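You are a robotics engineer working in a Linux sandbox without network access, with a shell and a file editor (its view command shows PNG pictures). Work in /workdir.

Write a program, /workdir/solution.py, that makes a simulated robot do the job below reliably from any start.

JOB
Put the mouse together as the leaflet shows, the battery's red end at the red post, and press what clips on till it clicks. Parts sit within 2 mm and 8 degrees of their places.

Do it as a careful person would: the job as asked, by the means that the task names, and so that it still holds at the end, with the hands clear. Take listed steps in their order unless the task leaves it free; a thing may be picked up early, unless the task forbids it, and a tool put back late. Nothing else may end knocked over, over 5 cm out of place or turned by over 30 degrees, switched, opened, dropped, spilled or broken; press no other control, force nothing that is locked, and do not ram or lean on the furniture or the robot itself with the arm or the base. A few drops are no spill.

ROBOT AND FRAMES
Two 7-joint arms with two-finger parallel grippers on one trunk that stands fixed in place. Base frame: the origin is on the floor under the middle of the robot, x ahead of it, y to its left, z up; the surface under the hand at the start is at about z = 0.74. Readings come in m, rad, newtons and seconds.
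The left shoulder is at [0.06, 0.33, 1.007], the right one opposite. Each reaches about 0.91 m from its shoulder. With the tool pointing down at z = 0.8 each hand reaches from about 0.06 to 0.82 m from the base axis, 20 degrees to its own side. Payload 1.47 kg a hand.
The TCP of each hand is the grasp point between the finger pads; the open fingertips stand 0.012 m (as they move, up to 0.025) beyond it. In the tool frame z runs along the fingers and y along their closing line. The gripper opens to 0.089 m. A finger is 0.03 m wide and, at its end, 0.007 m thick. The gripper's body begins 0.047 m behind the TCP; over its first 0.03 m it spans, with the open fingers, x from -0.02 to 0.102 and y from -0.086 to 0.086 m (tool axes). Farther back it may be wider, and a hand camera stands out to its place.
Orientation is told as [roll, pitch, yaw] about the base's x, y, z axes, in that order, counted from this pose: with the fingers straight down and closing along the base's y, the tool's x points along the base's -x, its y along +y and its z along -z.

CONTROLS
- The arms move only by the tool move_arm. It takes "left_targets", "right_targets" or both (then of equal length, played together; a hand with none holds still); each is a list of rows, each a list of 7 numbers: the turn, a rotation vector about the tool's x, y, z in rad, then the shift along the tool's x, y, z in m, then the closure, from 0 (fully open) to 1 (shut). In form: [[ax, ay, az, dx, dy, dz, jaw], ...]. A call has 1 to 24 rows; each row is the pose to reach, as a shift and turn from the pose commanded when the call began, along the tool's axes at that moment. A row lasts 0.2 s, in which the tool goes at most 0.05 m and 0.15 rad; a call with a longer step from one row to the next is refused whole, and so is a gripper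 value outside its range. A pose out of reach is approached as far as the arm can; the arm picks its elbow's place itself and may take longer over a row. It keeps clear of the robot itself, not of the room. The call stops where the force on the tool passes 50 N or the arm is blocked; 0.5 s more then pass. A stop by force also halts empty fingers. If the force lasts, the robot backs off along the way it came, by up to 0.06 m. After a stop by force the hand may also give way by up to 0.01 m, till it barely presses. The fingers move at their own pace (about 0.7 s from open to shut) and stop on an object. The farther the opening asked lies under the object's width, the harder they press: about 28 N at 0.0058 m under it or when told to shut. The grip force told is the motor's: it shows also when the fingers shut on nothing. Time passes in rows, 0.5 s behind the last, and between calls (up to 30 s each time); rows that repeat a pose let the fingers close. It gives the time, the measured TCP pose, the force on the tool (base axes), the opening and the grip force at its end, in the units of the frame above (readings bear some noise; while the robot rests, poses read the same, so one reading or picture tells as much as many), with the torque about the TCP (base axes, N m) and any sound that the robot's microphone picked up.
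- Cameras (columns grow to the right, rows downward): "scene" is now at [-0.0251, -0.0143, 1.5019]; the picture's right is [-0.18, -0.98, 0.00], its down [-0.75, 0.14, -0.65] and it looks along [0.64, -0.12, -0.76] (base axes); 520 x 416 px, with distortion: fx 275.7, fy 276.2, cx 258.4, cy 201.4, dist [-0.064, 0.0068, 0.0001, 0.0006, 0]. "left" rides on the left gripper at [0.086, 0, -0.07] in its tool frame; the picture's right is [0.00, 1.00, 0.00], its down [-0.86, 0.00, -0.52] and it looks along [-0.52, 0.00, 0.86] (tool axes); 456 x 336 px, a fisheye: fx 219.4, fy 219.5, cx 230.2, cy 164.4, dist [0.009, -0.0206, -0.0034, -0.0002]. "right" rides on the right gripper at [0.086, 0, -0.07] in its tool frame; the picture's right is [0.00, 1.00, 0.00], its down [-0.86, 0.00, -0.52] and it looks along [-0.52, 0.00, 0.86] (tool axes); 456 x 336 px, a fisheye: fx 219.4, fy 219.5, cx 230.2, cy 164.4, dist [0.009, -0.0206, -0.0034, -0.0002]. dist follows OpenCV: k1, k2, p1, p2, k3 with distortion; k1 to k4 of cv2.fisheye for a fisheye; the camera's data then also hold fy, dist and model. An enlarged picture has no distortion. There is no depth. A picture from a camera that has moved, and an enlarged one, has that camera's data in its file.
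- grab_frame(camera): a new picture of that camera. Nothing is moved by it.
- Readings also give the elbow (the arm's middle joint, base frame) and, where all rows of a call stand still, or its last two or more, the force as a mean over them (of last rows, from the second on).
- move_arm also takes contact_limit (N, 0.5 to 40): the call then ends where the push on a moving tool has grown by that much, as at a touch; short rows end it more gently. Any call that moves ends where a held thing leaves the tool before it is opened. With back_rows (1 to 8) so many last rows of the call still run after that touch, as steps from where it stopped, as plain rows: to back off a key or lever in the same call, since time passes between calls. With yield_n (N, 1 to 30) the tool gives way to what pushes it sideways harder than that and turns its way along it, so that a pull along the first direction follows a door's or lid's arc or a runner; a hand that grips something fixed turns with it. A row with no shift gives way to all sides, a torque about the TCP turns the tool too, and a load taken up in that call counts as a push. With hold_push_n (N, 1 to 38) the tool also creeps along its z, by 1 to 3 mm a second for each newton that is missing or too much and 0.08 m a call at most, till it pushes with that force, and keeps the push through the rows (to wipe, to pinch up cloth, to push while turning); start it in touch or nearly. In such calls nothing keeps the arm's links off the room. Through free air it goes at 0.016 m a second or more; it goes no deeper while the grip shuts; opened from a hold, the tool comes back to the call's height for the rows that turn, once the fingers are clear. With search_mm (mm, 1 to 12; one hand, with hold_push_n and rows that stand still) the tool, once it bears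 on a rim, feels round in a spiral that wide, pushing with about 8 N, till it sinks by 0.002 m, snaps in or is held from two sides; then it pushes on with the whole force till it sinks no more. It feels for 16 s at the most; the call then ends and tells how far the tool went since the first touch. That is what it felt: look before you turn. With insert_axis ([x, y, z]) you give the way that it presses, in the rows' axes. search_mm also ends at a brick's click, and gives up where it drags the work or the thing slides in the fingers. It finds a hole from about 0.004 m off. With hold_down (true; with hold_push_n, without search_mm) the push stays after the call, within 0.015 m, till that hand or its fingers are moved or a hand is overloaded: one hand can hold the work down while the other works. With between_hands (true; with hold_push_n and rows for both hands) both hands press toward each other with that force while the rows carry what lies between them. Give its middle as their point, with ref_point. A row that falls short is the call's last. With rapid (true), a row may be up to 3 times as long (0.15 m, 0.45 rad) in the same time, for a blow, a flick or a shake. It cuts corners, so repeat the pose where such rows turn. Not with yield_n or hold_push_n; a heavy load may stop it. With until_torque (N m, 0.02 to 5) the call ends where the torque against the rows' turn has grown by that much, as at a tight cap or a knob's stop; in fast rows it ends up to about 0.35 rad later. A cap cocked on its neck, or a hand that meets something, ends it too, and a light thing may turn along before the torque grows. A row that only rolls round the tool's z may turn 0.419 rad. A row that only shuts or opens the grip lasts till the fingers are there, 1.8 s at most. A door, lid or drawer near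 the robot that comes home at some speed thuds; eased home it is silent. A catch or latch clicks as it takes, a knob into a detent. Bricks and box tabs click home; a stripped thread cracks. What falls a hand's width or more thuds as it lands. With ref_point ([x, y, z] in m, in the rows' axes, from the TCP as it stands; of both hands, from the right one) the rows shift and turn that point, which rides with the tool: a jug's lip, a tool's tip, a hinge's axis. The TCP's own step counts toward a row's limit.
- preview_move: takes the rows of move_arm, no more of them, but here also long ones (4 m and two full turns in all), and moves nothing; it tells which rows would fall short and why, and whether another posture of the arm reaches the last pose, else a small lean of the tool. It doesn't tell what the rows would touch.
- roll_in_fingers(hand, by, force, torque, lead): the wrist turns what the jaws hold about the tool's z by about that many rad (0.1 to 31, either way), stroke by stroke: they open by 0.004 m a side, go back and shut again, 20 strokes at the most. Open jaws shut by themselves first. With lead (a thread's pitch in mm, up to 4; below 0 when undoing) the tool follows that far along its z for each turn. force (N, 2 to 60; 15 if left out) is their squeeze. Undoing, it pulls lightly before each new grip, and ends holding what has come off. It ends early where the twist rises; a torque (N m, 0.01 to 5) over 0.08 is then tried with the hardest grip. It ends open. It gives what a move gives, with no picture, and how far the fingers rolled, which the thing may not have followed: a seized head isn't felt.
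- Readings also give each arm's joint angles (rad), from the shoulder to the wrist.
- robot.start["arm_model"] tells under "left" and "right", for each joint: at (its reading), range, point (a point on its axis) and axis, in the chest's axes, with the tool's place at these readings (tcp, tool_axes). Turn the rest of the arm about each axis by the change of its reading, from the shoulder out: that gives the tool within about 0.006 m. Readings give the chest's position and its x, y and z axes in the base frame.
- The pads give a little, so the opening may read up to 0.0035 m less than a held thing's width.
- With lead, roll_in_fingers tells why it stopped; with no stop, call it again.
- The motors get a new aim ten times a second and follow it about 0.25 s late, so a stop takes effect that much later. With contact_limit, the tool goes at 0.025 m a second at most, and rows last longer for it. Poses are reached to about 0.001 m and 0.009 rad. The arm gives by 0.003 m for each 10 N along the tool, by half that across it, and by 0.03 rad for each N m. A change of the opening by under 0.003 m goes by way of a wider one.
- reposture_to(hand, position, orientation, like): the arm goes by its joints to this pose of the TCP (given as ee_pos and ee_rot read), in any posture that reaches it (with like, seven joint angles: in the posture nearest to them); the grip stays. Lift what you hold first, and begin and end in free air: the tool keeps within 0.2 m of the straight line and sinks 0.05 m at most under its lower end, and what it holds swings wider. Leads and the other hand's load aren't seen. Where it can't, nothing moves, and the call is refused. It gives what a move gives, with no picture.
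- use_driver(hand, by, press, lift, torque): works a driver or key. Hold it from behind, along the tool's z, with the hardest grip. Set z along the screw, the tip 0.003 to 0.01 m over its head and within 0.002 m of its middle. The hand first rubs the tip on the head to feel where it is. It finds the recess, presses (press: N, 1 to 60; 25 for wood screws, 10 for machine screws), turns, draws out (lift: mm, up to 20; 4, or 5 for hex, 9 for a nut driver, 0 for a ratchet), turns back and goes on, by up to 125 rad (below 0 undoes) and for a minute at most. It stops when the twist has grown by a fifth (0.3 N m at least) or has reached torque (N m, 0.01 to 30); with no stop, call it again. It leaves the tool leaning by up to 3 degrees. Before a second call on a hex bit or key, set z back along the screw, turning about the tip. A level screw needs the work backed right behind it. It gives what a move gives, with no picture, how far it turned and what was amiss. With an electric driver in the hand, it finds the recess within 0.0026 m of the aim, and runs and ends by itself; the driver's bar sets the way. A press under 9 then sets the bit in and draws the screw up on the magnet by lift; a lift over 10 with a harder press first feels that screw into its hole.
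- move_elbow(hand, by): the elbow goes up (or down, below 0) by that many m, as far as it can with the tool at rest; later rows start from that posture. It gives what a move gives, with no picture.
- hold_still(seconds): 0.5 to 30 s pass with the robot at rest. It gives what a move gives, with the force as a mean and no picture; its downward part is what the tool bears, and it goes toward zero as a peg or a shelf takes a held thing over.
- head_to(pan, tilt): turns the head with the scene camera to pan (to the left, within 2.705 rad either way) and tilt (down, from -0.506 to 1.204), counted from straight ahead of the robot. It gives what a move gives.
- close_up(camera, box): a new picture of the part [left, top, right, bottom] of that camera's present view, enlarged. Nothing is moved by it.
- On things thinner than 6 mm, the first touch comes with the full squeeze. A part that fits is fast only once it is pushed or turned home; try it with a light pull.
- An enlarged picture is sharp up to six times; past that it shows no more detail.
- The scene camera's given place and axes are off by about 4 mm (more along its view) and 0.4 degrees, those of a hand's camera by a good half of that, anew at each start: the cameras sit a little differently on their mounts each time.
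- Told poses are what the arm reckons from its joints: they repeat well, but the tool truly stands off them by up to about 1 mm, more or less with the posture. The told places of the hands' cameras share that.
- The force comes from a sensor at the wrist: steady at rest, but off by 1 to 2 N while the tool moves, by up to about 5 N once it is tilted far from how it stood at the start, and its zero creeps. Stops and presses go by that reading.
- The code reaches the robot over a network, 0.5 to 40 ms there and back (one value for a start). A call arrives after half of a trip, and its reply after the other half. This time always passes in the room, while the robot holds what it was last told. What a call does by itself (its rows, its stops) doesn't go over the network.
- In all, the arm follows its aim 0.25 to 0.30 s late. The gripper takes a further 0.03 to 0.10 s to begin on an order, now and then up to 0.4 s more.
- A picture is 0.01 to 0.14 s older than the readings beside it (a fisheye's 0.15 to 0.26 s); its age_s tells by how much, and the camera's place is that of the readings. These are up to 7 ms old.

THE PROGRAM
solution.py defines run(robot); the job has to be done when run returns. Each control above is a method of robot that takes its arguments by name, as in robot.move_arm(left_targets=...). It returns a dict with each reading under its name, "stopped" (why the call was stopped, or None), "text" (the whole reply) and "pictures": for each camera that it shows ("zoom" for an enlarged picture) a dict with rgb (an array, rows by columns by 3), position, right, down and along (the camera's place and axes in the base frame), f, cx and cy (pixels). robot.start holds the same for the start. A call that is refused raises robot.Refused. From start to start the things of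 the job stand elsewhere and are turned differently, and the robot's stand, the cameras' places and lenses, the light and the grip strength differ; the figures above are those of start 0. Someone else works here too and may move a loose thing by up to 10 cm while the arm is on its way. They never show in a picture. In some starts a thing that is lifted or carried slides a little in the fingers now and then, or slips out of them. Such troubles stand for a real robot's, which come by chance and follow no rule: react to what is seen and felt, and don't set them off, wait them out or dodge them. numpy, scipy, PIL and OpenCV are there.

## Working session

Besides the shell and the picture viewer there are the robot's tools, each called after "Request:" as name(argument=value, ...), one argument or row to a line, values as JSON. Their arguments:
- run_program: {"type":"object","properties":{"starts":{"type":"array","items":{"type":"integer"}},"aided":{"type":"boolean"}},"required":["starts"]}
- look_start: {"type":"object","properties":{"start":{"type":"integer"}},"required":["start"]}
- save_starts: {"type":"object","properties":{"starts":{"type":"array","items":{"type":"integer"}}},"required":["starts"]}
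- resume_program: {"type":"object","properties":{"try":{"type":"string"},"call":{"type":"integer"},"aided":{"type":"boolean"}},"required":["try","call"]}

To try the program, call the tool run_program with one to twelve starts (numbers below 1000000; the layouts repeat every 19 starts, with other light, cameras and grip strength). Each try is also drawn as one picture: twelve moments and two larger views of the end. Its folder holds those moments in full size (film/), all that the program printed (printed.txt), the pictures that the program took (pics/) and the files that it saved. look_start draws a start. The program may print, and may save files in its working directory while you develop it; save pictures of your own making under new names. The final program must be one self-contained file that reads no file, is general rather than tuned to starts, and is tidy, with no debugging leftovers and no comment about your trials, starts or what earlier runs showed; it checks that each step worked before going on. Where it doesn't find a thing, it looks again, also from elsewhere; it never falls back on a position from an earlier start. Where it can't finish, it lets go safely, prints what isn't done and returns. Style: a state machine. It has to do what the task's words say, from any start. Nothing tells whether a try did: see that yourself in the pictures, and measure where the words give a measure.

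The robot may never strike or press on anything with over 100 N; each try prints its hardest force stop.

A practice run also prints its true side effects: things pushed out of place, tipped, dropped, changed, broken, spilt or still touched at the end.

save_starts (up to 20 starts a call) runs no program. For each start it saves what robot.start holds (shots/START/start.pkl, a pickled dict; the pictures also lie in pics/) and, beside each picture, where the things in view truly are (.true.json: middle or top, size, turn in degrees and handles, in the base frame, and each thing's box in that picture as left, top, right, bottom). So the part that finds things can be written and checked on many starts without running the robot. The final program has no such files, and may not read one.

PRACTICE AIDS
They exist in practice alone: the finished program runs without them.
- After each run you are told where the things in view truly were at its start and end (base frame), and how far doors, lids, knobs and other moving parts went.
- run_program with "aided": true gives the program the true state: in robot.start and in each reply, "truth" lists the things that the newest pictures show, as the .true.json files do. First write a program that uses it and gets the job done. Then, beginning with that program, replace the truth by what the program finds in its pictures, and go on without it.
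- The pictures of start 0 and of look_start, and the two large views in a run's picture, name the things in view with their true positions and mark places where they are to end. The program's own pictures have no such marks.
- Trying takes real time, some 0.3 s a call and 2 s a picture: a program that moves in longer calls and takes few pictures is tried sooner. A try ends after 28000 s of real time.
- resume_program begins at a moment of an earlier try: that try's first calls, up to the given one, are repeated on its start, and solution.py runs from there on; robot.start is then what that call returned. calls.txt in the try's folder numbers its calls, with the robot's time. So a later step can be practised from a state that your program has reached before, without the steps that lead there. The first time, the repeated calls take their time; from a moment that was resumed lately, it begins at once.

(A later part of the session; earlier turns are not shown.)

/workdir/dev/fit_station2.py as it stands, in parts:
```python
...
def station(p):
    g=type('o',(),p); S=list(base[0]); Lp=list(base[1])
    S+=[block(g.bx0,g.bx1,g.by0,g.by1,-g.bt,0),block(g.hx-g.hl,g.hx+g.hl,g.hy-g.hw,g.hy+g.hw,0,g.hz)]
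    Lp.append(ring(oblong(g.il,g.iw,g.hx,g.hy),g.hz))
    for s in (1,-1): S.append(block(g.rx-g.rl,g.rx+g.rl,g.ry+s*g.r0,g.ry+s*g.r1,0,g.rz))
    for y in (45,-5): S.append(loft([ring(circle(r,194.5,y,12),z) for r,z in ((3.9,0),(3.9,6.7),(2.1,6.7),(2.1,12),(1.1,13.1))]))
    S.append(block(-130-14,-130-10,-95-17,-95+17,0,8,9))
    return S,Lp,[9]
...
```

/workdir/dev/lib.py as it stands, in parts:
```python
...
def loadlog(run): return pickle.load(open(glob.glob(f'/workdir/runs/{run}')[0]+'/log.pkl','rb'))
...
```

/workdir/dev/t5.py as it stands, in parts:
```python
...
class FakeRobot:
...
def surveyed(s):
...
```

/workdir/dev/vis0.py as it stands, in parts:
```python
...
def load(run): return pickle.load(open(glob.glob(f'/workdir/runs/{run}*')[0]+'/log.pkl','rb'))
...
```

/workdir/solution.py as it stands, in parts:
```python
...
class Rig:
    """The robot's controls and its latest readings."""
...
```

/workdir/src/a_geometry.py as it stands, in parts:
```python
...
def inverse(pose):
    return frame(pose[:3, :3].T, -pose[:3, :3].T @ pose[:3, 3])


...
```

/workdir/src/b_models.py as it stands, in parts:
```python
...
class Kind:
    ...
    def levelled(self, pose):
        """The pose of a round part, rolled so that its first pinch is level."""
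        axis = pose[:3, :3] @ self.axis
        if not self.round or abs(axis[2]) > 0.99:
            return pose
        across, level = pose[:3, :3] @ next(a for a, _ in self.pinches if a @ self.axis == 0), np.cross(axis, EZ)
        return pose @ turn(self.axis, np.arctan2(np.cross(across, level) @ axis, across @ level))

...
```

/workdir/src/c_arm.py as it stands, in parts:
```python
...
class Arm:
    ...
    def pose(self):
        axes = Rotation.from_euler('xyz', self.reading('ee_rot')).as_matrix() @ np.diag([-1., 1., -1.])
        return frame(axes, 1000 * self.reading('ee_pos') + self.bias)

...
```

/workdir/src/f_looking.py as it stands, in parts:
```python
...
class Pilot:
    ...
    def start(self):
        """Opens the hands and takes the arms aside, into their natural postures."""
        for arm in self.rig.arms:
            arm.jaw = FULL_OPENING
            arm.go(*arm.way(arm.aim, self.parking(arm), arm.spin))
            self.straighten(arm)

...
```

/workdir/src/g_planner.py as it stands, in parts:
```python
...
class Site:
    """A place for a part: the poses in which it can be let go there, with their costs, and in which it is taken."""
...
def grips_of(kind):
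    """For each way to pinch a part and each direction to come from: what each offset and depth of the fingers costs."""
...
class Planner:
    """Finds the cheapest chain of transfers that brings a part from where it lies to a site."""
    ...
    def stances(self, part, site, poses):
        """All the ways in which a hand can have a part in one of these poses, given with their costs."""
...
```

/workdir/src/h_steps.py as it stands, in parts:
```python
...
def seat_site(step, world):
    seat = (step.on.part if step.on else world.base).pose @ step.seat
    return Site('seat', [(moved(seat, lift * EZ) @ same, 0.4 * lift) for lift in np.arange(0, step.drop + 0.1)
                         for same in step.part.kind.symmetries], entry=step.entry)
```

```bash
cd /workdir && cat src/g_planner.py src/h_steps.py; cat dev/t5.py dev/t2.py dev/lib.py dev/build.sh
```

```text
# ---------------------------------------------------------------- planning the grips

OFFSETS = np.arange(-22., 22.5)  # of the fingers, sideways from the middle of what they pinch
DEPTHS = np.arange(0, 13, 0.5)  # of the fingers, beyond the least that holds
LEAST_OVERLAP = 1.7
# Room kept round the fingers, how far each stands off the part while open, and what it costs to have no more.
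MARGINS = ((2.5, 3., 0.), (1.6, 2., 0.3), (1., 1.4, 0.8), (0.6, 1., 1.6), (0.25, 0.7, 3.), (-0.3, 0.5, 5.))
HAND_MARGIN = 4.
TRANSFER_COST = 3.
STEEPEST_LEAN = 62 * DEG

Grip = collections.namedtuple('Grip', 'pose width costs')
Stance = collections.namedtuple('Stance', 'site pose grip costs margins reach')
Transfer = collections.namedtuple('Transfer', 'arm held width source target site gaps cost')


class Site:
    """A place for a part: the poses in which it can be let go there, with their costs, and in which it is taken."""

    def __init__(self, name, arrivals=(), departures=(), entry=0., support=None):
        self.name, self.arrivals, self.departures, self.entry, self.support = name, arrivals, departures, entry, support


def depth_limits(points, boxes, margin):
    """For each offset, how far the boxes can go along z before a point comes within the margin of them."""
    limits = np.full(len(OFFSETS), np.inf)
    x, y, z = points.T
    for low, high in boxes:
        middle, half = (low[0] + high[0]) / 2, (high[0] - low[0]) / 2 + margin
        near = (y > low[1] - margin) & (y < high[1] + margin) & (z < high[2] + margin + DEPTHS[-1])
        near &= np.abs(x - middle) < half + OFFSETS[-1]
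        if near.any():
            lowest = np.full(2001, np.inf)
            np.minimum.at(lowest, np.round((x[near] - middle) * 10).astype(int) + 1000, z[near])
            lowest = minimum_filter1d(lowest, 2 * int(half * 10) + 1)
            limits = np.minimum(limits, lowest[(OFFSETS * 10).astype(int) + 1000] - high[2] - margin)
    return limits


@functools.cache
def grips_of(kind):
    """For each way to pinch a part and each direction to come from: what each offset and depth of the fingers costs."""
    grips = []
    for (axis, faces), angle, side in itertools.product(kind.pinches, np.arange(36) * 10 * DEG, (1, -1)):
        along = rot(axis * angle) @ unit(np.cross(axis, EX if abs(axis[2]) > 0.9 else np.cross(axis, EZ)))
        pose = frame(np.c_[np.cross(side * axis, along), side * axis, along], np.mean([face.mean(0) for face in faces], 0))
        local = [apply(inverse(pose), face) for face in faces]
        width = abs(local[0][:, 1].mean() - local[1][:, 1].mean())
        pad_end = max(face[:, 2].min() for face in local) + LEAST_OVERLAP + DEPTHS
        overlaps = [np.minimum(PAD_HALF - np.abs(face[:, 0] - OFFSETS[:, None, None]),
                               np.minimum(pad_end[:, None] - face[:, 2], face[:, 2] - pad_end[:, None] + PAD_LENGTH))
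                    for face in local]
        overlap = np.minimum(*(face.max(2) for face in overlaps))
        covered = np.mean([np.clip(face / 2, 0, 1).mean(2) for face in overlaps], 0)
        costs = 2.5 * np.exp(LEAST_OVERLAP - overlap) + 1.5 * (1 - covered) + 0.02 * np.abs(OFFSETS[:, None])
        pose = pose @ shift(z=pad_end[0] + PAD_SETBACK - tip_of(width))
        own, boxes = apply(inverse(pose), kind.cloud), hand_boxes(width)
        beside = np.concatenate([finger_boxes(width, width + 6), boxes[:4]])
        limits = np.minimum(depth_limits(own[np.abs(own[:, 1]) > width / 2 + 0.35], beside, 0.7), depth_limits(own, boxes[4:], 3))
        costs[(overlap < LEAST_OVERLAP - 0.01) | (DEPTHS > limits[:, None])] = np.inf
        if np.isfinite(costs).any():
            grips.append(Grip(pose, width, costs))
    return grips


class Planner:
    """Finds the cheapest chain of transfers that brings a part from where it lies to a site."""

    def __init__(self, world, arms):
        self.world, self.arms = world, arms

    def floor_limits(self, tool, boxes):
        """For each offset, how far the boxes can go along the tool before they are on the mat or the table."""
        corners = apply(tool, corners_of(boxes))
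        corners = corners[np.argsort(corners[:, 2])[:24]] + OFFSETS[:, None, None] * tool[:3, 0]
        to_mat = (self.world.station[2, 3] - corners[..., 2:]) / tool[2, 2]
        return ((self.world.floor(corners + to_mat * tool[:3, 2]) - corners[..., 2]) / tool[2, 2]).min(1)

    def clearance_costs(self, tool, grip, points):
        """What each offset and depth costs among the points, and which of the margins it leaves."""
        costs, margins = np.full(grip.costs.shape, np.inf), np.zeros(grip.costs.shape, int)
        local, boxes = apply(inverse(tool), points), hand_boxes(grip.width + 4)
        limits = np.minimum(depth_limits(local, boxes, HAND_MARGIN), self.floor_limits(tool, boxes) + HAND_MARGIN / tool[2, 2])
        if limits.max() < 0:
            return costs, margins
        local = local[(np.abs(local) < [42, grip.width / 2 + 20, 45]).all(1)]
        for k, (margin, gap, cost) in enumerate(MARGINS):
            boxes = finger_boxes(grip.width - 0.6, grip.width + 2 * gap)
            floor = self.floor_limits(tool, boxes) + np.clip(margin, 0.3, 1.5) / tool[2, 2]
            free = (DEPTHS <= np.minimum(np.minimum(limits, floor), depth_limits(local, boxes, margin))[:, None]) & np.isinf(costs)
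            costs[free], margins[free] = cost, k
        return costs, margins

    def stances(self, part, site, poses):
        """All the ways in which a hand can have a part in one of these poses, given with their costs."""
        grips, options = grips_of(part.kind), []
        for pose, cost in poses:
            for k, grip in enumerate(grips):
                tool = pose @ grip.pose
                if -tool[2, 2] > np.cos(STEEPEST_LEAN) and tool[2, 0] > -0.68 and abs(tool[2, 1]) < 0.6:
                    options.append((pose, cost, k, tool))
        if not options:
            return []
        reach = np.transpose([self.reach_costs(arm, [tool @ shift(z=4) for *_, tool in options]) for arm in self.arms])
        points = self.world.obstacles(apply(poses[0][0], part.kind.mesh.centre), part, part.kind.mesh.radius + 42, 330)
        found = []
        for (pose, cost, k, tool), arm_costs in zip(options, reach):
            if np.isfinite(arm_costs).any():
                costs, margins = self.clearance_costs(tool, grips[k], points)
                if np.isfinite(costs + grips[k].costs).any():
                    lean = np.arccos(-tool[2, 2]) / (40 * DEG)
                    found.append(Stance(site, pose, k, costs + cost + 0.6 * lean ** 2 + 3 * abs(tool[2, 1]), margins, arm_costs))
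        return found

    @staticmethod
    def reach_costs(arm, poses):
        joints, reached = arm.solve(poses)
        slack = np.array([arm.slack(pose) for pose in poses])
        strain = 1.5 * np.exp(-np.maximum(slack, 0) / 15) + 0.03 * joints[:, 6] ** 2 + 0.2 * joints[:, 4] ** 2
        return np.where(reached & (slack > 5), strain, np.inf)

    def cheapest(self, kind, departures, arrivals, onward):
        """For each site that a part leaves, its cheapest transfers, where going on from a site costs so much."""
        grips, ends, found = grips_of(kind), collections.defaultdict(list), collections.defaultdict(list)
        for stance in arrivals:
            if stance.site in onward:
                ends[stance.grip].append(stance)
        for k, stances in ends.items():
            for a, arm in enumerate(self.arms):
                totals = np.array([stance.costs + stance.reach[a] + onward[stance.site] for stance in stances])
                which, least = totals.argmin(0), totals.min(0) + grips[k].costs + TRANSFER_COST
                for start in departures.get(k, ()):
                    costs = least + start.costs + start.reach[a]
                    cell = np.unravel_index(costs.argmin(), costs.shape)
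                    if np.isfinite(costs[cell]):
                        end = stances[which[cell]]
                        found[start.site].append(Transfer(
                            arm, grips[k].pose @ shift(OFFSETS[cell[0]], 0, DEPTHS[cell[1]]), grips[k].width, start.pose,
                            end.pose, end.site, [MARGINS[stance.margins[cell]][1] for stance in (start, end)], costs[cell]))
        return {site: sorted(transfers, key=lambda transfer: transfer.cost) for site, transfers in found.items()}

    def transfers(self, part, goals, stopovers):
        """The first transfers of the chains that take a part to one of the goals, the cheapest chain first."""
        kind, here = part.kind, Site('here')
        departures, onward = collections.defaultdict(list), {goal: 0. for goal in goals}
        for stance in self.stances(part, here, [(kind.levelled(part.pose) @ same, 0.) for same in kind.symmetries]):
            departures[stance.grip].append(stance)
        if not departures:
            return []
        arrivals = [stance for goal in goals for stance in self.stances(part, goal, goal.arrivals)]
        direct = self.cheapest(kind, departures, arrivals, onward).get(here, [])
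        if direct and direct[0].cost < 2 * TRANSFER_COST + 2.5:
            return direct
        for site in stopovers:
            stances = self.stances(part, site, site.arrivals)
            arrivals += stances
            for stance in self.stances(part, site, site.departures) if site.departures else stances:
                departures[stance.grip].append(stance)
        for _ in range(5):
            found = self.cheapest(kind, departures, arrivals, onward)
            onward.update({site: transfers[0].cost for site, transfers in found.items() if site is not here})
        return found.get(here, [])

    def clear_spots(self, part, count):
        """Open places on the mat, handy for both arms."""
        world = self.world
        grid = apply(world.station, list(itertools.product(np.arange(-240, 241, 10), np.arange(-135, 61, 10), [0])))
        free = cKDTree(np.vstack([apply(thing.pose, thing.kind.sparse) for thing in world.things(part)])).query(grid)[0]
        merit = np.minimum(free, part.kind.mesh.radius + 45) - 0.15 * np.max(
            [np.linalg.norm(grid - arm.shoulder, axis=1) for arm in self.arms], 0)
        spots = []
        for _ in range(count):
            spots.append(grid[merit.argmax()])
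            merit[np.linalg.norm(grid - spots[-1], axis=1) < 110] = -np.inf
        return spots

    def on_mat(self, kind, spot, down, yaw):
        attitude = self.world.station[:3, :3] @ rot(EZ * yaw) @ rot(turn_between(down, -EZ))
        middle = spot - ((kind.mesh.hull - kind.mesh.centre) @ attitude[2]).min() * EZ
        return frame(attitude, middle - attitude @ kind.mesh.centre)

    def fits(self, part, pose, but=None):
        """Whether a part in this pose keeps clear of the other things."""
        points = np.vstack([apply(thing.pose, thing.kind.sparse) for thing in self.world.things(part) if thing is not but])
        return part.kind.depth(apply(inverse(pose), points[np.linalg.norm(points - pose[:3, 3], axis=1) < 90])).max(initial=-9) < -4

    def stopovers(self, part):
        """The sites at which a part can be set down to be taken again."""
        kind, sites, yaws = part.kind, [], np.arange(12) * 30 * DEG
        for spot, (down, rest, cost) in itertools.product(self.clear_spots(part, 2), kind.layings):
            for yaw in yaws[:12 // kind.folds_about(down)]:
                poses = [self.on_mat(kind, spot, side, yaw) for side in (down, rest)]
                arrivals, departures = ([(kind.levelled(pose) @ same, extra) for same in kind.symmetries]
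                                        for pose, extra in zip(poses, (cost / 2, 0.)))
                if self.fits(part, poses[0]):
                    sites.append(Site('mat', arrivals, departures if np.any(down != rest) else ()))
        if kind.tube is not None:
            for pin, yaw in itertools.product([thing for thing in self.world.fixtures if thing.kind is STAND_PIN], np.arange(24) * 15 * DEG):
                pose = pin.pose @ turn(EZ, yaw) @ shift(*-kind.tube)
                if self.fits(part, pose, pin):
                    sites.append(Site('pin', [(moved(pose, lift * EZ), 0.3 * lift) for lift in (0, 2)], [(pose, 0.)], 6.5, pin))
        return sites


# ---------------------------------------------------------------- the job

class Step:
    """One part to go in.

    The seat is given in the frame of the base, or of the part that it goes on.  The part starts into its seat at the
    entry height, and it may be let go up to the drop above it.
    """

    def __init__(self, kind, seat, entry, drop=0., on=None, press=None):
        self.part, self.seat, self.entry, self.drop, self.on, self.press = Thing(kind), seat, entry, drop, on, press


def leaflet_steps():
    lens = Step(LENS, shift(17, 0, 4), 5)
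    board = Step(CIRCUIT_BOARD, shift(29.1, 0, 9), 10)
    return [Step(RECEIVER, shift(-29, 14, 4), 5), Step(BATTERY, shift(-21.5, 0, 11), 12, drop=4),
            *(Step(WEIGHT, shift(-5, side * 17, 12.5), 5) for side in (1, -1)), lens, board,
            *(Step(SWITCH, shift(3.95, side * 13.03, 1.6), 3, on=board) for side in (1, -1)),
            Step(WHEEL, shift(10, 0, 13), 5, drop=1, on=board), Step(BUTTON, shift(0, 0, 6.6), 7, on=lens),
            Step(PINK_COVER, shift(z=4), 8.5, drop=7), Step(GREY_COVER, shift(z=4), 8.5, drop=7),
            Step(PALM_SHELL, shift(z=4), 5)]


def seat_site(step, world):
    seat = (step.on.part if step.on else world.base).pose @ step.seat
    return Site('seat', [(moved(seat, lift * EZ) @ same, 0.4 * lift) for lift in np.arange(0, step.drop + 0.1)
                         for same in step.part.kind.symmetries], entry=step.entry)
# offline planner check on the survey's poses
exec(open('/workdir/dev/lib.py').read())
import os
class FakeRobot:
    def __init__(s,n): s.start=pickle.load(open(f'/workdir/shots/{n}/start.pkl','rb'))
def surveyed(s):
    fn=f'/workdir/dev/survey{s}.pkl'
    if not os.path.exists(fn):
        L=loadlog(f'01[23]_start{s}'); v=mosaic([l['pic'] for l in L[1:]])
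        st=board_in(v); lf=leaflet_in(v,st); true=shift(*(L[0]['base']*1000),751.3)@turn(EZ,-np.pi/2)
        v.pose=true@inverse(st)@v.pose; w=World(true,lf); w.parts=[x.part for x in leaflet_steps()]; v.discount(PROJECT_BOARD,true); v.discount(LEAFLET,w.leaflet_pose)
        for i in (5,8,12,1,10,11,0,4,2,3,6,7,9):
            part=w.parts[i]; k=part.kind
            if k in ON_STANDS: part.pose=true@ON_STANDS[k]; continue
            px=hot_spots(k,v,v.scale(true[:3,3]),w.open_ground(v,part),8); gs=w.guesses(part,[v],px,k.downs)
            if gs[0].score<1.5: gs=ranked(gs+w.guesses(part,[v],px,all_round(70),keep=16))
            gs=w.polished(part,[v],gs); p=gs[0].pose
            d=-p[2,:3]; near=[x for x in k.downs for x in [y[:3,:3]@x for y in k.symmetries] if x@d>np.cos(12*DEG)]
            if near and not (k.round and k is BATTERY): p=twisted(p,turn_between(p[:3,:3]@max(near,key=lambda x:x@d),-EZ),apply(p,k.mesh.centre))
            part.pose=moved(p,-w.gap_under(k,p)*EZ)
        pickle.dump((true,lf,[p.pose for p in w.parts]),open(fn,'wb'))
    true,lf,poses=pickle.load(open(fn,'rb')); w=World(true,lf); steps=leaflet_steps(); w.parts=[x.part for x in steps]
    for p,q in zip(w.parts,poses): p.pose=q
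    return w,steps
def say(t,w):
    a,b=t.source@t.held,t.target@t.held
    return '%s>%s c%.1f w%.0f lean %.0f/%.0f gaps %s z%.1f'%(t.arm.side[0],t.site.name,t.cost,t.width,np.arccos(-a[2,2])/DEG,np.arccos(-b[2,2])/DEG,t.gaps,t.target[2,3]-w.station[2,3])
if __name__=='__main__':
  only=[int(a[1:]) for a in sys.argv[1:] if a[0]=='s']
  for s in [int(a) for a in sys.argv[1:] if a[0]!='s']:
    w,steps=surveyed(s); rig=Rig(FakeRobot(s)); pl=Planner(w,rig.arms)
    for i,step in enumerate(steps):
        t0=time.time(); out=[]; goal=seat_site(step,w)
        for n in range(5 if not only or i in only else 0):
            ts=pl.transfers(step.part,[goal],pl.stopovers(step.part))
            if not ts: out.append('NO PLAN'); break
            out.append(say(ts[0],w)); step.part.pose=(ts[0].site.departures or [(ts[0].target,0)])[0][0]
            if ts[0].site is goal: break
        step.part.pose=goal.arrivals[0][0]
        if out: print(s,step.part.kind.name[:10].ljust(10),'%.0fs'%(time.time()-t0),' | '.join(out),flush=True)
exec(open('/workdir/dev/lib.py').read())
KINDS=[CIRCUIT_BOARD,WHEEL,PALM_SHELL,BATTERY,PINK_COVER,GREY_COVER,RECEIVER,LENS,WEIGHT,WEIGHT,SWITCH,SWITCH,BUTTON]
NAMES={'circuit board':'mouse circuit board','scroll wheel':'grey scroll wheel','palm shell':'pink palm shell','battery':'mouse battery','pink cover':'pink button cover','grey cover':'grey button cover','receiver':'blue receiver','lens':'yellow lens','weight':'brass weight','microswitch':'red microswitch','speed button':'white speed button'}
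ims=[]
for s in map(int,sys.argv[1:]):
    t=time.time(); L=loadlog(f'01[23]_start{s}'); v=mosaic([l['pic'] for l in L[1:]])
    T={(x['name'],tuple(x['centre'])):x for l in L for x in l['truth']}
    st=board_in(v); lf=leaflet_in(v,st); true=shift(*(L[0]['base']*1000),751.3)@turn(EZ,-np.pi/2)
    v.pose=true@inverse(st)@v.pose; w=World(true,lf); w.parts=[Thing(k) for k in KINDS]; out=[]; v.discount(PROJECT_BOARD,true); v.discount(LEAFLET,true@lf@LEAFLET_LEAN)
    for part in w.parts:
        k=part.kind
        if k in ON_STANDS: gs=[w.refined(k,true@ON_STANDS[k],[v],w.screens(part))]
        else:
            px=hot_spots(k,v,v.scale(true[:3,3]),w.open_ground(v,part),8)
            gs=w.guesses(part,[v],px,k.downs)
            if gs[0].score<1.5: gs=sorted(gs+w.guesses(part,[v],px,all_round(70),keep=16),key=lambda g:-g.score)
            if gs[0].score<2.5: gs=w.polished(part,[v],gs)
        g=gs[0]; part.pose=g.pose
        tr=[np.array(x['centre'])*1000-part.middle for x in T.values() if x['name']==NAMES[k.name]]
        e=min([np.linalg.norm(d[:2]) for d in tr]) if tr else -1
        far=[h.score for h in gs if k.apart(h.pose,g.pose)[0]>k.mesh.radius]
        (e>6 or g.score<1.5) and out.append('%s%s %.0f %.1f/%.1f'%('!!' if e>7 else '',k.name[:4],e,g.score,far[0] if far else -9))
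    print(s,'%.0fs'%(time.time()-t),' | '.join(out),flush=True)
    ims.append(draw(v,[(p.kind.mesh,p.pose) for p in w.parts]))
show(ims[:2])
import glob,pickle,time,sys
for f in sorted(glob.glob('/workdir/src/*.py')): exec(compile(open(f).read(),f,'exec'))
np.set_printoptions(suppress=True,precision=2,linewidth=200)
def loadlog(run): return pickle.load(open(glob.glob(f'/workdir/runs/{run}')[0]+'/log.pkl','rb'))
def told(p): return frame(Rotation.from_matrix(np.array([p['right'],p['down'],p['along']]).T).as_matrix(),np.array(p['position'])*1000)
def balanced(rgb):
    m=mat_pixels(rgb); return (rgb*(MAT_COLOUR/np.median(rgb[m],axis=0)) if m.mean()>.03 else rgb*1.).astype('f4')
def mosaic(P):
    f=min(p['f'] for p in P)
    lo=np.min([(-p['cx']*f/p['f'],-p['cy']*f/p['f']) for p in P],0); hi=np.max([((p['rgb'].shape[1]-p['cx'])*f/p['f'],(p['rgb'].shape[0]-p['cy'])*f/p['f']) for p in P],0)
    W,H=(hi-lo).astype(int); im=np.zeros((H,W,3),'u1')
    for p in P:
        k=f/p['f']; cv2.warpAffine(p['rgb'],np.array([[k,0,-lo[0]-k*p['cx']],[0,k,-lo[1]-k*p['cy']]]),(W,H),im,cv2.INTER_CUBIC,cv2.BORDER_TRANSPARENT)
    return View(balanced(im),f,-lo,told(P[0]))
def draw(view,items,scale=1,colour=(0,255,255)):
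    im=cv2.resize(np.clip(view.rgb,0,255).astype('u1'),None,fx=scale,fy=scale,interpolation=cv2.INTER_CUBIC)
    for mesh,pose in items:
        pts=apply(pose,mesh.outline(apply(inverse(pose),view.eye),3/scale/view.focal)[0])
        for u in ((view.pixels(pts)+.5)*scale-.5).round().astype(int):
            if 0<=u[0]<im.shape[1] and 0<=u[1]<im.shape[0]: im[u[1],u[0]]=colour
    return im
def show(ims,cols=1,out='/workdir/pics/m.png'):
    h=max(i.shape[0] for i in ims); w=max(i.shape[1] for i in ims); ims=[np.pad(i,((0,h-i.shape[0]),(0,w-i.shape[1]),(0,0))) for i in ims]
    while len(ims)%cols: ims.append(ims[0]*0)
    cv2.imwrite(out,np.vstack([np.hstack(ims[i:i+cols]) for i in range(0,len(ims),cols)])[...,::-1])
#!/bin/bash
# usage: dev/build.sh [dev/eN.py]  -> solution.py
cd /workdir; cat src/*.py "$@" > solution.py
```

View /workdir/start0/pics/000_scene.png

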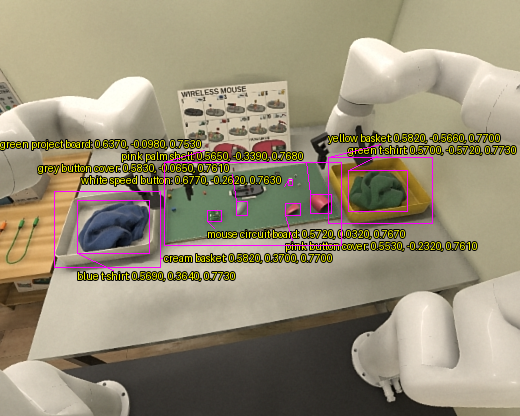

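```bash
cd /workdir && python dev/t2.py 0 && cat > dev/t6.py <<'E'
exec(open('/workdir/dev/t5.py').read().split("if __name__")[0])
s=int(sys.argv[1]); I=int(sys.argv[2])
w,steps=surveyed(s); rig=Rig(FakeRobot(s)); pl=Planner(w,rig.arms)
for st in steps[:I]: st.part.pose=seat_site(st,w).arrivals[0][0]
step=steps[I]; part=step.part; k=part.kind; goal=seat_site(step,w); G=grips_of(k)
print('grips',len(G), 'pose', inverse(w.station)@part.pose)
def rep(name,ss):
    print(name,len(ss))
    for x in sorted(ss,key=lambda x:(x.costs+G[x.grip].costs).min())[:12]:
        c=x.costs+G[x.grip].costs; cell=np.unravel_index(c.argmin(),c.shape); t=inverse(w.station)@x.pose@G[x.grip].pose
        print('  g',x.grip,'w%.1f'%G[x.grip].width,'c%.1f'%c.min(),'off',OFFSETS[cell[0]],'d',DEPTHS[cell[1]],'m',MARGINS[x.margins[cell]][0],'z',t[:3,2],'x',t[:3,0],'h %.1f'%(x.pose[2,3]-w.station[2,3]),x.reach)
rep('here',pl.stances(part,Site('here'),[(k.levelled(part.pose)@same,0.) for same in k.symmetries]))
rep('seat',pl.stances(part,goal,goal.arrivals))
E
python dev/t6.py 0 6; python dev/t6.py 0 10
```

```text
0 7s 
grips 216 pose [[   0.34   -0.94    0.   -158.46]
 [  -0.94   -0.34    0.     15.82]
 [  -0.     -0.     -1.      9.5 ]
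 [   0.      0.      0.      1.  ]]
here 56
  g 108 w5.7 c0.9 off -6.0 d 4.0 m 2.5 z [ 0.  0. -1.] x [ 0.34 -0.94 -0.  ] h 9.5 [0.25  inf]
  g 109 w5.7 c0.9 off 6.0 d 4.0 m 2.5 z [ 0.  0. -1.] x [-0.34  0.94  0.  ] h 9.5 [0.09  inf]
  g 108 w5.7 c0.9 off 6.0 d 4.0 m 2.5 z [ 0.  0. -1.] x [-0.34  0.94  0.  ] h 9.5 [0.09  inf]
  g 109 w5.7 c0.9 off -6.0 d 4.0 m 2.5 z [ 0.  0. -1.] x [ 0.34 -0.94 -0.  ] h 9.5 [0.25  inf]
  g 36 w12.7 c1.0 off 0.0 d 3.0 m 2.5 z [ 0.  0. -1.] x [0.94 0.34 0.  ] h 9.5 [0.1 inf]
  g 37 w12.7 c1.0 off 0.0 d 3.0 m 2.5 z [ 0.  0. -1.] x [-0.94 -0.34 -0.  ] h 9.5 [0.24  inf]
  g 36 w12.7 c1.0 off 0.0 d 3.0 m 2.5 z [ 0.  0. -1.] x [-0.94 -0.34 -0.  ] h 9.5 [0.24  inf]
  g 37 w12.7 c1.0 off 0.0 d 3.0 m 2.5 z [ 0.  0. -1.] x [0.94 0.34 0.  ] h 9.5 [0.1 inf]
  g 34 w12.7 c1.1 off -11.0 d 4.0 m 2.5 z [-0.16 -0.06 -0.98] x [ 0.93  0.33 -0.17] h 9.5 [0.72  inf]
  g 35 w12.7 c1.1 off 11.0 d 4.0 m 2.5 z [-0.16 -0.06 -0.98] x [-0.93 -0.33  0.17] h 9.5 [0.88  inf]
  g 38 w12.7 c1.1 off 11.0 d 4.0 m 2.5 z [-0.16 -0.06 -0.98] x [-0.93 -0.33  0.17] h 9.5 [0.88  inf]
  g 39 w12.7 c1.1 off -11.0 d 4.0 m 2.5 z [-0.16 -0.06 -0.98] x [ 0.93  0.33 -0.17] h 9.5 [0.72  inf]
seat 28
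  g 0 w12.7 c3.1 off 11.0 d 1.0 m 1.0 z [ 0.  0. -1.] x [0. 1. 0.] h 10.6 [ inf 0.02]
  g 1 w12.7 c3.1 off 11.0 d 1.0 m 1.0 z [ 0.  0. -1.] x [0. 1. 0.] h 10.6 [ inf 0.02]
  g 2 w12.7 c3.8 off 15.0 d 1.5 m 1.0 z [ 0.    0.17 -0.98] x [0.   0.98 0.17] h 10.6 [ inf 0.01]
  g 71 w12.7 c3.8 off 15.0 d 1.5 m 1.0 z [ 0.    0.17 -0.98] x [0.   0.98 0.17] h 10.6 [ inf 0.01]
  g 70 w12.7 c3.9 off 11.0 d 0.5 m 1.0 z [ 0.   -0.17 -0.98] x [ 0.    0.98 -0.17] h 10.6 [ inf 0.27]
  g 3 w12.7 c3.9 off 11.0 d 0.5 m 1.0 z [-0.   -0.17 -0.98] x [ 0.    0.98 -0.17] h 10.6 [ inf 0.27]
  g 4 w12.7 c4.4 off 16.0 d 2.0 m 1.0 z [ 0.    0.34 -0.94] x [0.   0.94 0.34] h 10.6 [0.41 0.01]
  g 5 w12.7 c4.4 off -16.0 d 2.0 m 1.0 z [ 0.    0.34 -0.94] x [ 0.   -0.94 -0.34] h 10.6 [0.55 0.22]
  g 68 w12.7 c4.4 off -16.0 d 2.0 m 1.0 z [ 0.    0.34 -0.94] x [-0.   -0.94 -0.34] h 10.6 [0.55 0.22]
  g 69 w12.7 c4.4 off 16.0 d 2.0 m 1.0 z [ 0.    0.34 -0.94] x [0.   0.94 0.34] h 10.6 [0.41 0.01]
  g 6 w12.7 c5.0 off 17.0 d 3.5 m 0.6 z [ 0.    0.5  -0.87] x [0.   0.87 0.5 ] h 10.6 [0.11  inf]
  g 7 w12.7 c5.0 off -17.0 d 3.5 m 0.6 z [ 0.    0.5  -0.87] x [ 0.   -0.87 -0.5 ] h 10.6 [0.22  inf]
grips 72 pose [[  -0.94    0.12   -0.33  168.73]
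 [  -0.34   -0.12    0.93 -116.25]
 [   0.07    0.99    0.15  -12.55]
 [   0.      0.      0.      1.  ]]
here 0
seat 30
  g 4 w49.4 c8.9 off 4.0 d 3.0 m -0.3 z [ 0.    0.34 -0.94] x [0.   0.94 0.34] h 10.0 [0.53 0.01]
  g 5 w49.4 c8.9 off -4.0 d 3.0 m -0.3 z [ 0.    0.34 -0.94] x [ 0.   -0.94 -0.34] h 10.0 [0.68 0.22]
  g 4 w49.4 c8.9 off 4.0 d 4.5 m -0.3 z [ 0.    0.34 -0.94] x [0.   0.94 0.34] h 11.0 [0.53 0.01]
  g 5 w49.4 c8.9 off -4.0 d 4.5 m -0.3 z [ 0.    0.34 -0.94] x [ 0.   -0.94 -0.34] h 11.0 [0.68 0.22]
  g 2 w49.4 c9.0 off 5.0 d 3.5 m -0.3 z [ 0.    0.17 -0.98] x [0.   0.98 0.17] h 11.0 [ inf 0.01]
  g 6 w49.4 c9.0 off 4.0 d 4.0 m -0.3 z [ 0.    0.5  -0.87] x [0.   0.87 0.5 ] h 10.0 [0.13  inf]
  g 7 w49.4 c9.0 off -4.0 d 4.0 m -0.3 z [ 0.    0.5  -0.87] x [ 0.   -0.87 -0.5 ] h 10.0 [0.24  inf]
  g 6 w49.4 c9.1 off 5.0 d 3.5 m -0.3 z [ 0.    0.5  -0.87] x [0.   0.87 0.5 ] h 9.0 [0.13  inf]
  g 7 w49.4 c9.1 off -5.0 d 3.5 m -0.3 z [ 0.    0.5  -0.87] x [ 0.   -0.87 -0.5 ] h 9.0 [0.24  inf]
  g 6 w49.4 c9.1 off 4.0 d 5.0 m -0.3 z [ 0.    0.5  -0.87] x [0.   0.87 0.5 ] h 11.0 [0.13  inf]
  g 7 w49.4 c9.1 off -4.0 d 5.0 m -0.3 z [ 0.    0.5  -0.87] x [ 0.   -0.87 -0.5 ] h 11.0 [0.24  inf]
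  g 8 w49.4 c9.2 off 4.0 d 4.5 m -0.3 z [ 0.    0.64 -0.77] x [0.   0.77 0.64] h 10.0 [0.11  inf]
```

```bash
cd /workdir && ls dev runs | head -80 && grep -l "close_up" dev/e*.py && cat dev/e9.py 2>/dev/null | head -60; cat runs/012_start0/calls.txt | head -30; python - <<'E'
import pickle
s=pickle.load(open('/workdir/shots/0/start.pkl','rb'))
print(s.keys()); p=s['pictures']['scene']; print({k:v for k,v in p.items() if k!='rgb'})
E
```

```text
dev:
an7.py
an_furn.py
base.pkl
build.sh
canvas.py
e1.py
e10.py
e11.py
e12.py
e2.py
e3.py
e4.py
e5.py
e6.py
e7.py
e8.py
e9.py
fit_base.py
fit_cover.py
fit_misc.py
fit_parts.py
fit_shell.py
fit_station.py
fit_station2.py
geom_old.py
grey.pkl
grey2.pkl
lib.py
lm.py
mk.sh
mont.py
palm.pkl
pink.pkl
pink2.pkl
rect.py
scene.pkl
survey0.pkl
t0.py
t1.py
t2.py
t3.py
t4.py
t5.py
t6.py
vis0.py
xlib.py

runs:
002_start0
003_start0
004_start0
005_start0
006_start0
007_start0
008_start0
009_start0
010_start0
011_start0
011_start4
012_start0
012_start1
012_start10
012_start11
012_start2
012_start3
012_start4
012_start5
012_start6
012_start7
012_start8
012_start9
013_start12
013_start13
013_start14
013_start15
013_start16
013_start17
013_start18
dev/e10.py
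dev/e5.py
dev/e9.py
def run(robot):
    t0=time.time(); x=setup(robot); T=robot.start['truth']
    T=T['things'] if isinstance(T,dict) else T
    pos={t['name']:t['centre'] for t in T}
    if 'green project board' in pos: b=np.array(pos['green project board'][:2])+[0.03,0]
    elif 'cream basket' in pos: b=np.array(pos['cream basket'][:2])+[0.085,-0.468]
    else: b=np.array(pos['mouse circuit board'][:2])+[0.095,-0.13]
    print('base',b)
    x.log.append(dict(tag='start',pic=robot.start['pictures']['scene'],base=b,truth=T))
    for h,s in (('left',1),('right',-1)):
        goto(x,h,np.array([0.36,s*0.5,1.0]),down(np.pi+s*np.pi/2))
    robot.head_to(pan=float(np.arctan2(b[1],b[0])),tilt=0.87); x.last=robot.hold_still(seconds=1.0)
    r=robot.grab_frame(camera='scene'); p=r['pictures']['scene']; x.log.append(dict(tag='scene',pic=p,truth=r.get('truth')))
    for dy in (0.25,0,-0.25):
        d=np.array([b[0]-0.04,b[1]+dy,0.755])-p['position']; u=p['cx']+p['f']*(d@p['right'])/(d@p['along']); v=p['cy']+p['f']*(d@p['down'])/(d@p['along']); w=p['f']*0.2
        r=robot.close_up(camera='scene',box=[float(u-w),float(v-w*.8),float(u+w),float(v+w*.8)]); x.log.append(dict(tag='szoom',pic=r['pictures']['zoom'],truth=r.get('truth')))
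    for h,s in (('left',1),('right',-1)):
        R=down(np.pi+s*np.pi/2,D(13))
        for dy in (0.09,0.27):
            cam=np.array([b[0]-0.04,b[1]+s*dy,0.751+0.29]); p=cam-R@CAMP
            print(h,dy,p,R[:,0],fly(x,h,p,R)); x.say(h)
            for dx in (-0.095,0.095):
                u,v=230+0,164-219.4*D(18); pic=dict(x.intr[h]); Rc=R@CAMR; pic.update(position=cam,right=Rc[:,0],down=Rc[:,1],along=Rc[:,2])
                u,v=fish_px(pic,np.array([cam[0]+dx,cam[1],0.751])); w=88
                r=robot.close_up(camera=h,box=[float(u-w),float(max(v-w,0)),float(u+w),float(max(v-w,0)+2*w)]); x.log.append(dict(tag='top',hand=h,pic=r['pictures']['zoom'],pose=x.pose(h),truth=r.get('truth')))
        x.go(h,[0.36,s*0.5,1.0])
    x.save(); print('real',time.time()-t0, time.ctime())
1 5.6 s move_arm
2 9.0 s move_arm
3 14.1 s move_arm
4 15.1 s head_to
5 16.6 s hold_still
6 16.7 s grab_frame
7 16.7 s close_up
8 16.7 s close_up
9 16.7 s close_up
10 16.7 s close_up
11 16.8 s close_up
12 16.8 s close_up
dict_keys(['stopped', 'text', 'clock', 'left_ee_pos', 'left_ee_rot', 'left_ft_force', 'left_torque', 'left_opening', 'left_finger_force', 'left_joint angles', 'left_elbow', 'right_ee_pos', 'right_ee_rot', 'right_ft_force', 'right_torque', 'right_opening', 'right_finger_force', 'right_joint angles', 'right_elbow', 'chest position', 'chest axes', 'head pan, tilt', 'pictures', 'arm_model'])
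{'position': array([-0.0251, -0.0143,  1.5019]), 'right': array([-0.1823, -0.9832,  0.    ]), 'down': array([-0.7476,  0.1386, -0.6496]), 'along': array([ 0.6387, -0.1184, -0.7603]), 'f': 275.7, 'cx': 258.4, 'cy': 201.4, 'fy': 276.2, 'dist': array([-0.064 ,  0.0068,  0.0001,  0.0006,  0.    ]), 'model': 'radial', 'age_s': 0.081}
```

```bash
cd /workdir && cat dev/e10.py; cat dev/e12.py | head -50; python - <<'E'
exec(open('/workdir/dev/lib.py').read())
L=loadlog('012_start0')
for l in L: print(l['tag'],l['pic']['rgb'].shape,l['pic']['f'],l['pic']['cx'],l['pic']['cy'])
print(L[1]['truth'][:3])
E
```

```text
import pickle,time
def run(robot):
    t0=time.time(); rig=Rig(robot); T=robot.start['truth']; T=T['things'] if isinstance(T,dict) else T
    pos={t['name']:t['centre'] for t in T}; log=[]
    if 'green project board' in pos: b=np.array(pos['green project board'][:2])+[0.03,0]
    elif 'cream basket' in pos: b=np.array(pos['cream basket'][:2])+[0.085,-0.468]
    else: b=np.array(pos['mouse circuit board'][:2])+[0.095,-0.13]
    c=time.process_time(); w=time.time(); a=np.random.rand(300,300)
    for k in range(300): np.sin(a).sum()
    print('bench',round(time.process_time()-c,2),round(time.time()-w,2))
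    for a in rig.arms:
        goal=a.posed(np.array([370,a.sign*400,1000.]),np.zeros(3),-a.sign*0.6)
        a.go(*a.way(a.aim,goal,a.spin)); print(a.side,a.reading('joint angles'),np.round(a.solve(goal),2))
    rig.call('head_to',pan=float(np.arctan2(b[1],b[0])),tilt=0.87); rig.call('hold_still',seconds=1.0)
    r=rig.call('grab_frame',camera='scene'); p=r['pictures']['scene']; log.append(dict(tag='scene',pic=p,truth=r.get('truth'),base=b))
    for dv in (-.085,.085):
      for du in (-.28,0,.28):
        d=np.array([b[0]-0.05,b[1],0.755])-p['position']; u=p['cx']+p['f']*((d@p['right'])/(d@p['along'])+du); v=p['cy']+p['f']*((d@p['down'])/(d@p['along'])+dv); w=p['f']*0.165
        r=rig.call('close_up',camera='scene',box=[float(u-w),float(v-w*.8),float(u+w),float(v+w*.8)]); log.append(dict(tag='szoom',pic=r['pictures']['zoom'],truth=r.get('truth')))
    pickle.dump(log,open('log.pkl','wb')); print('real',round(time.time()-t0),list(r.keys())[:6],r['text'][:150])

def run(robot):
    rig=Rig(robot); L,R=rig.arms; np.set_printoptions(suppress=True,precision=2,linewidth=150)
    park=lambda a:a.go(*a.way(a.aim,a.posed(np.array([370,a.sign*400,1000.]),np.zeros(3),-a.sign*0.6),a.spin))
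    park(L); a=R; a.jaw=0; t=tip_of(8)
    B=frame(rot(EZ*-89.91*DEG),(666.25,-97.42,751.3))
    def P(x,h): return B@frame(tool_axes(0),(194.8+x,45.1,h+t))
    a.go(*a.way(a.aim,P(0,60),a.spin)); a.go(P(0,17),rest=2); a.run([P(0,9)],stride=.5,contact_limit=2.)
    print('pin top',(inverse(B)@a.pose)[2,3]-tip_of(0)); a.go(P(0,17)); a.set_jaw(16)
    for x,h in [(0,h) for h in (12.5,12,11.5,11,10.5,10,9,6,5.5,5,4.5,4,3.5,3,1)]+[(x,1) for x in (12,13,14,15,16,17,18)]:
        a.go(P(x,h+2)); a.go(P(x,h),rest=3); q=inverse(B)@a.pose; a.set_jaw(0,3)
        print('offset %.2f tip %.2f'%(q[0,3]-194.8,q[2,3]-t),a.opening.__round__(1),a.reading('finger_force'),a.force,((inverse(B)@a.pose)-q)[:3,3]); a.set_jaw(16,2)
    a.go(P(0,60))
scene (416, 520, 3) 275.7 258.4 201.4
szoom (417, 520, 3) 1538.3 709.8 364.7
szoom (417, 520, 3) 1569.0 273.7 365.7
szoom (417, 520, 3) 1547.3 -165.4 365.1
szoom (417, 520, 3) 1539.8 709.9 99.0
szoom (417, 520, 3) 1570.6 273.5 98.0
szoom (417, 520, 3) 1548.8 -165.6 98.6
[{'name': 'blue receiver', 'centre': [0.618, 0.169, 0.759], 'size': [0.014, 0.006, 0.017], 'yaw': -79.0, 'tilt': 0, 'foot_top_z': [0.751, 0.768]}, {'name': 'brass weight', 'centre': [0.776, 0.12, 0.759], 'size': [0.012, 0.012, 0.017], 'yaw': 107.0, 'tilt': 0, 'foot_top_z': [0.751, 0.768]}, {'name': 'brass weight', 'centre': [0.683, 0.186, 0.759], 'size': [0.012, 0.012, 0.017], 'yaw': 17.0, 'tilt': 0, 'foot_top_z': [0.751, 0.768]}]
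```

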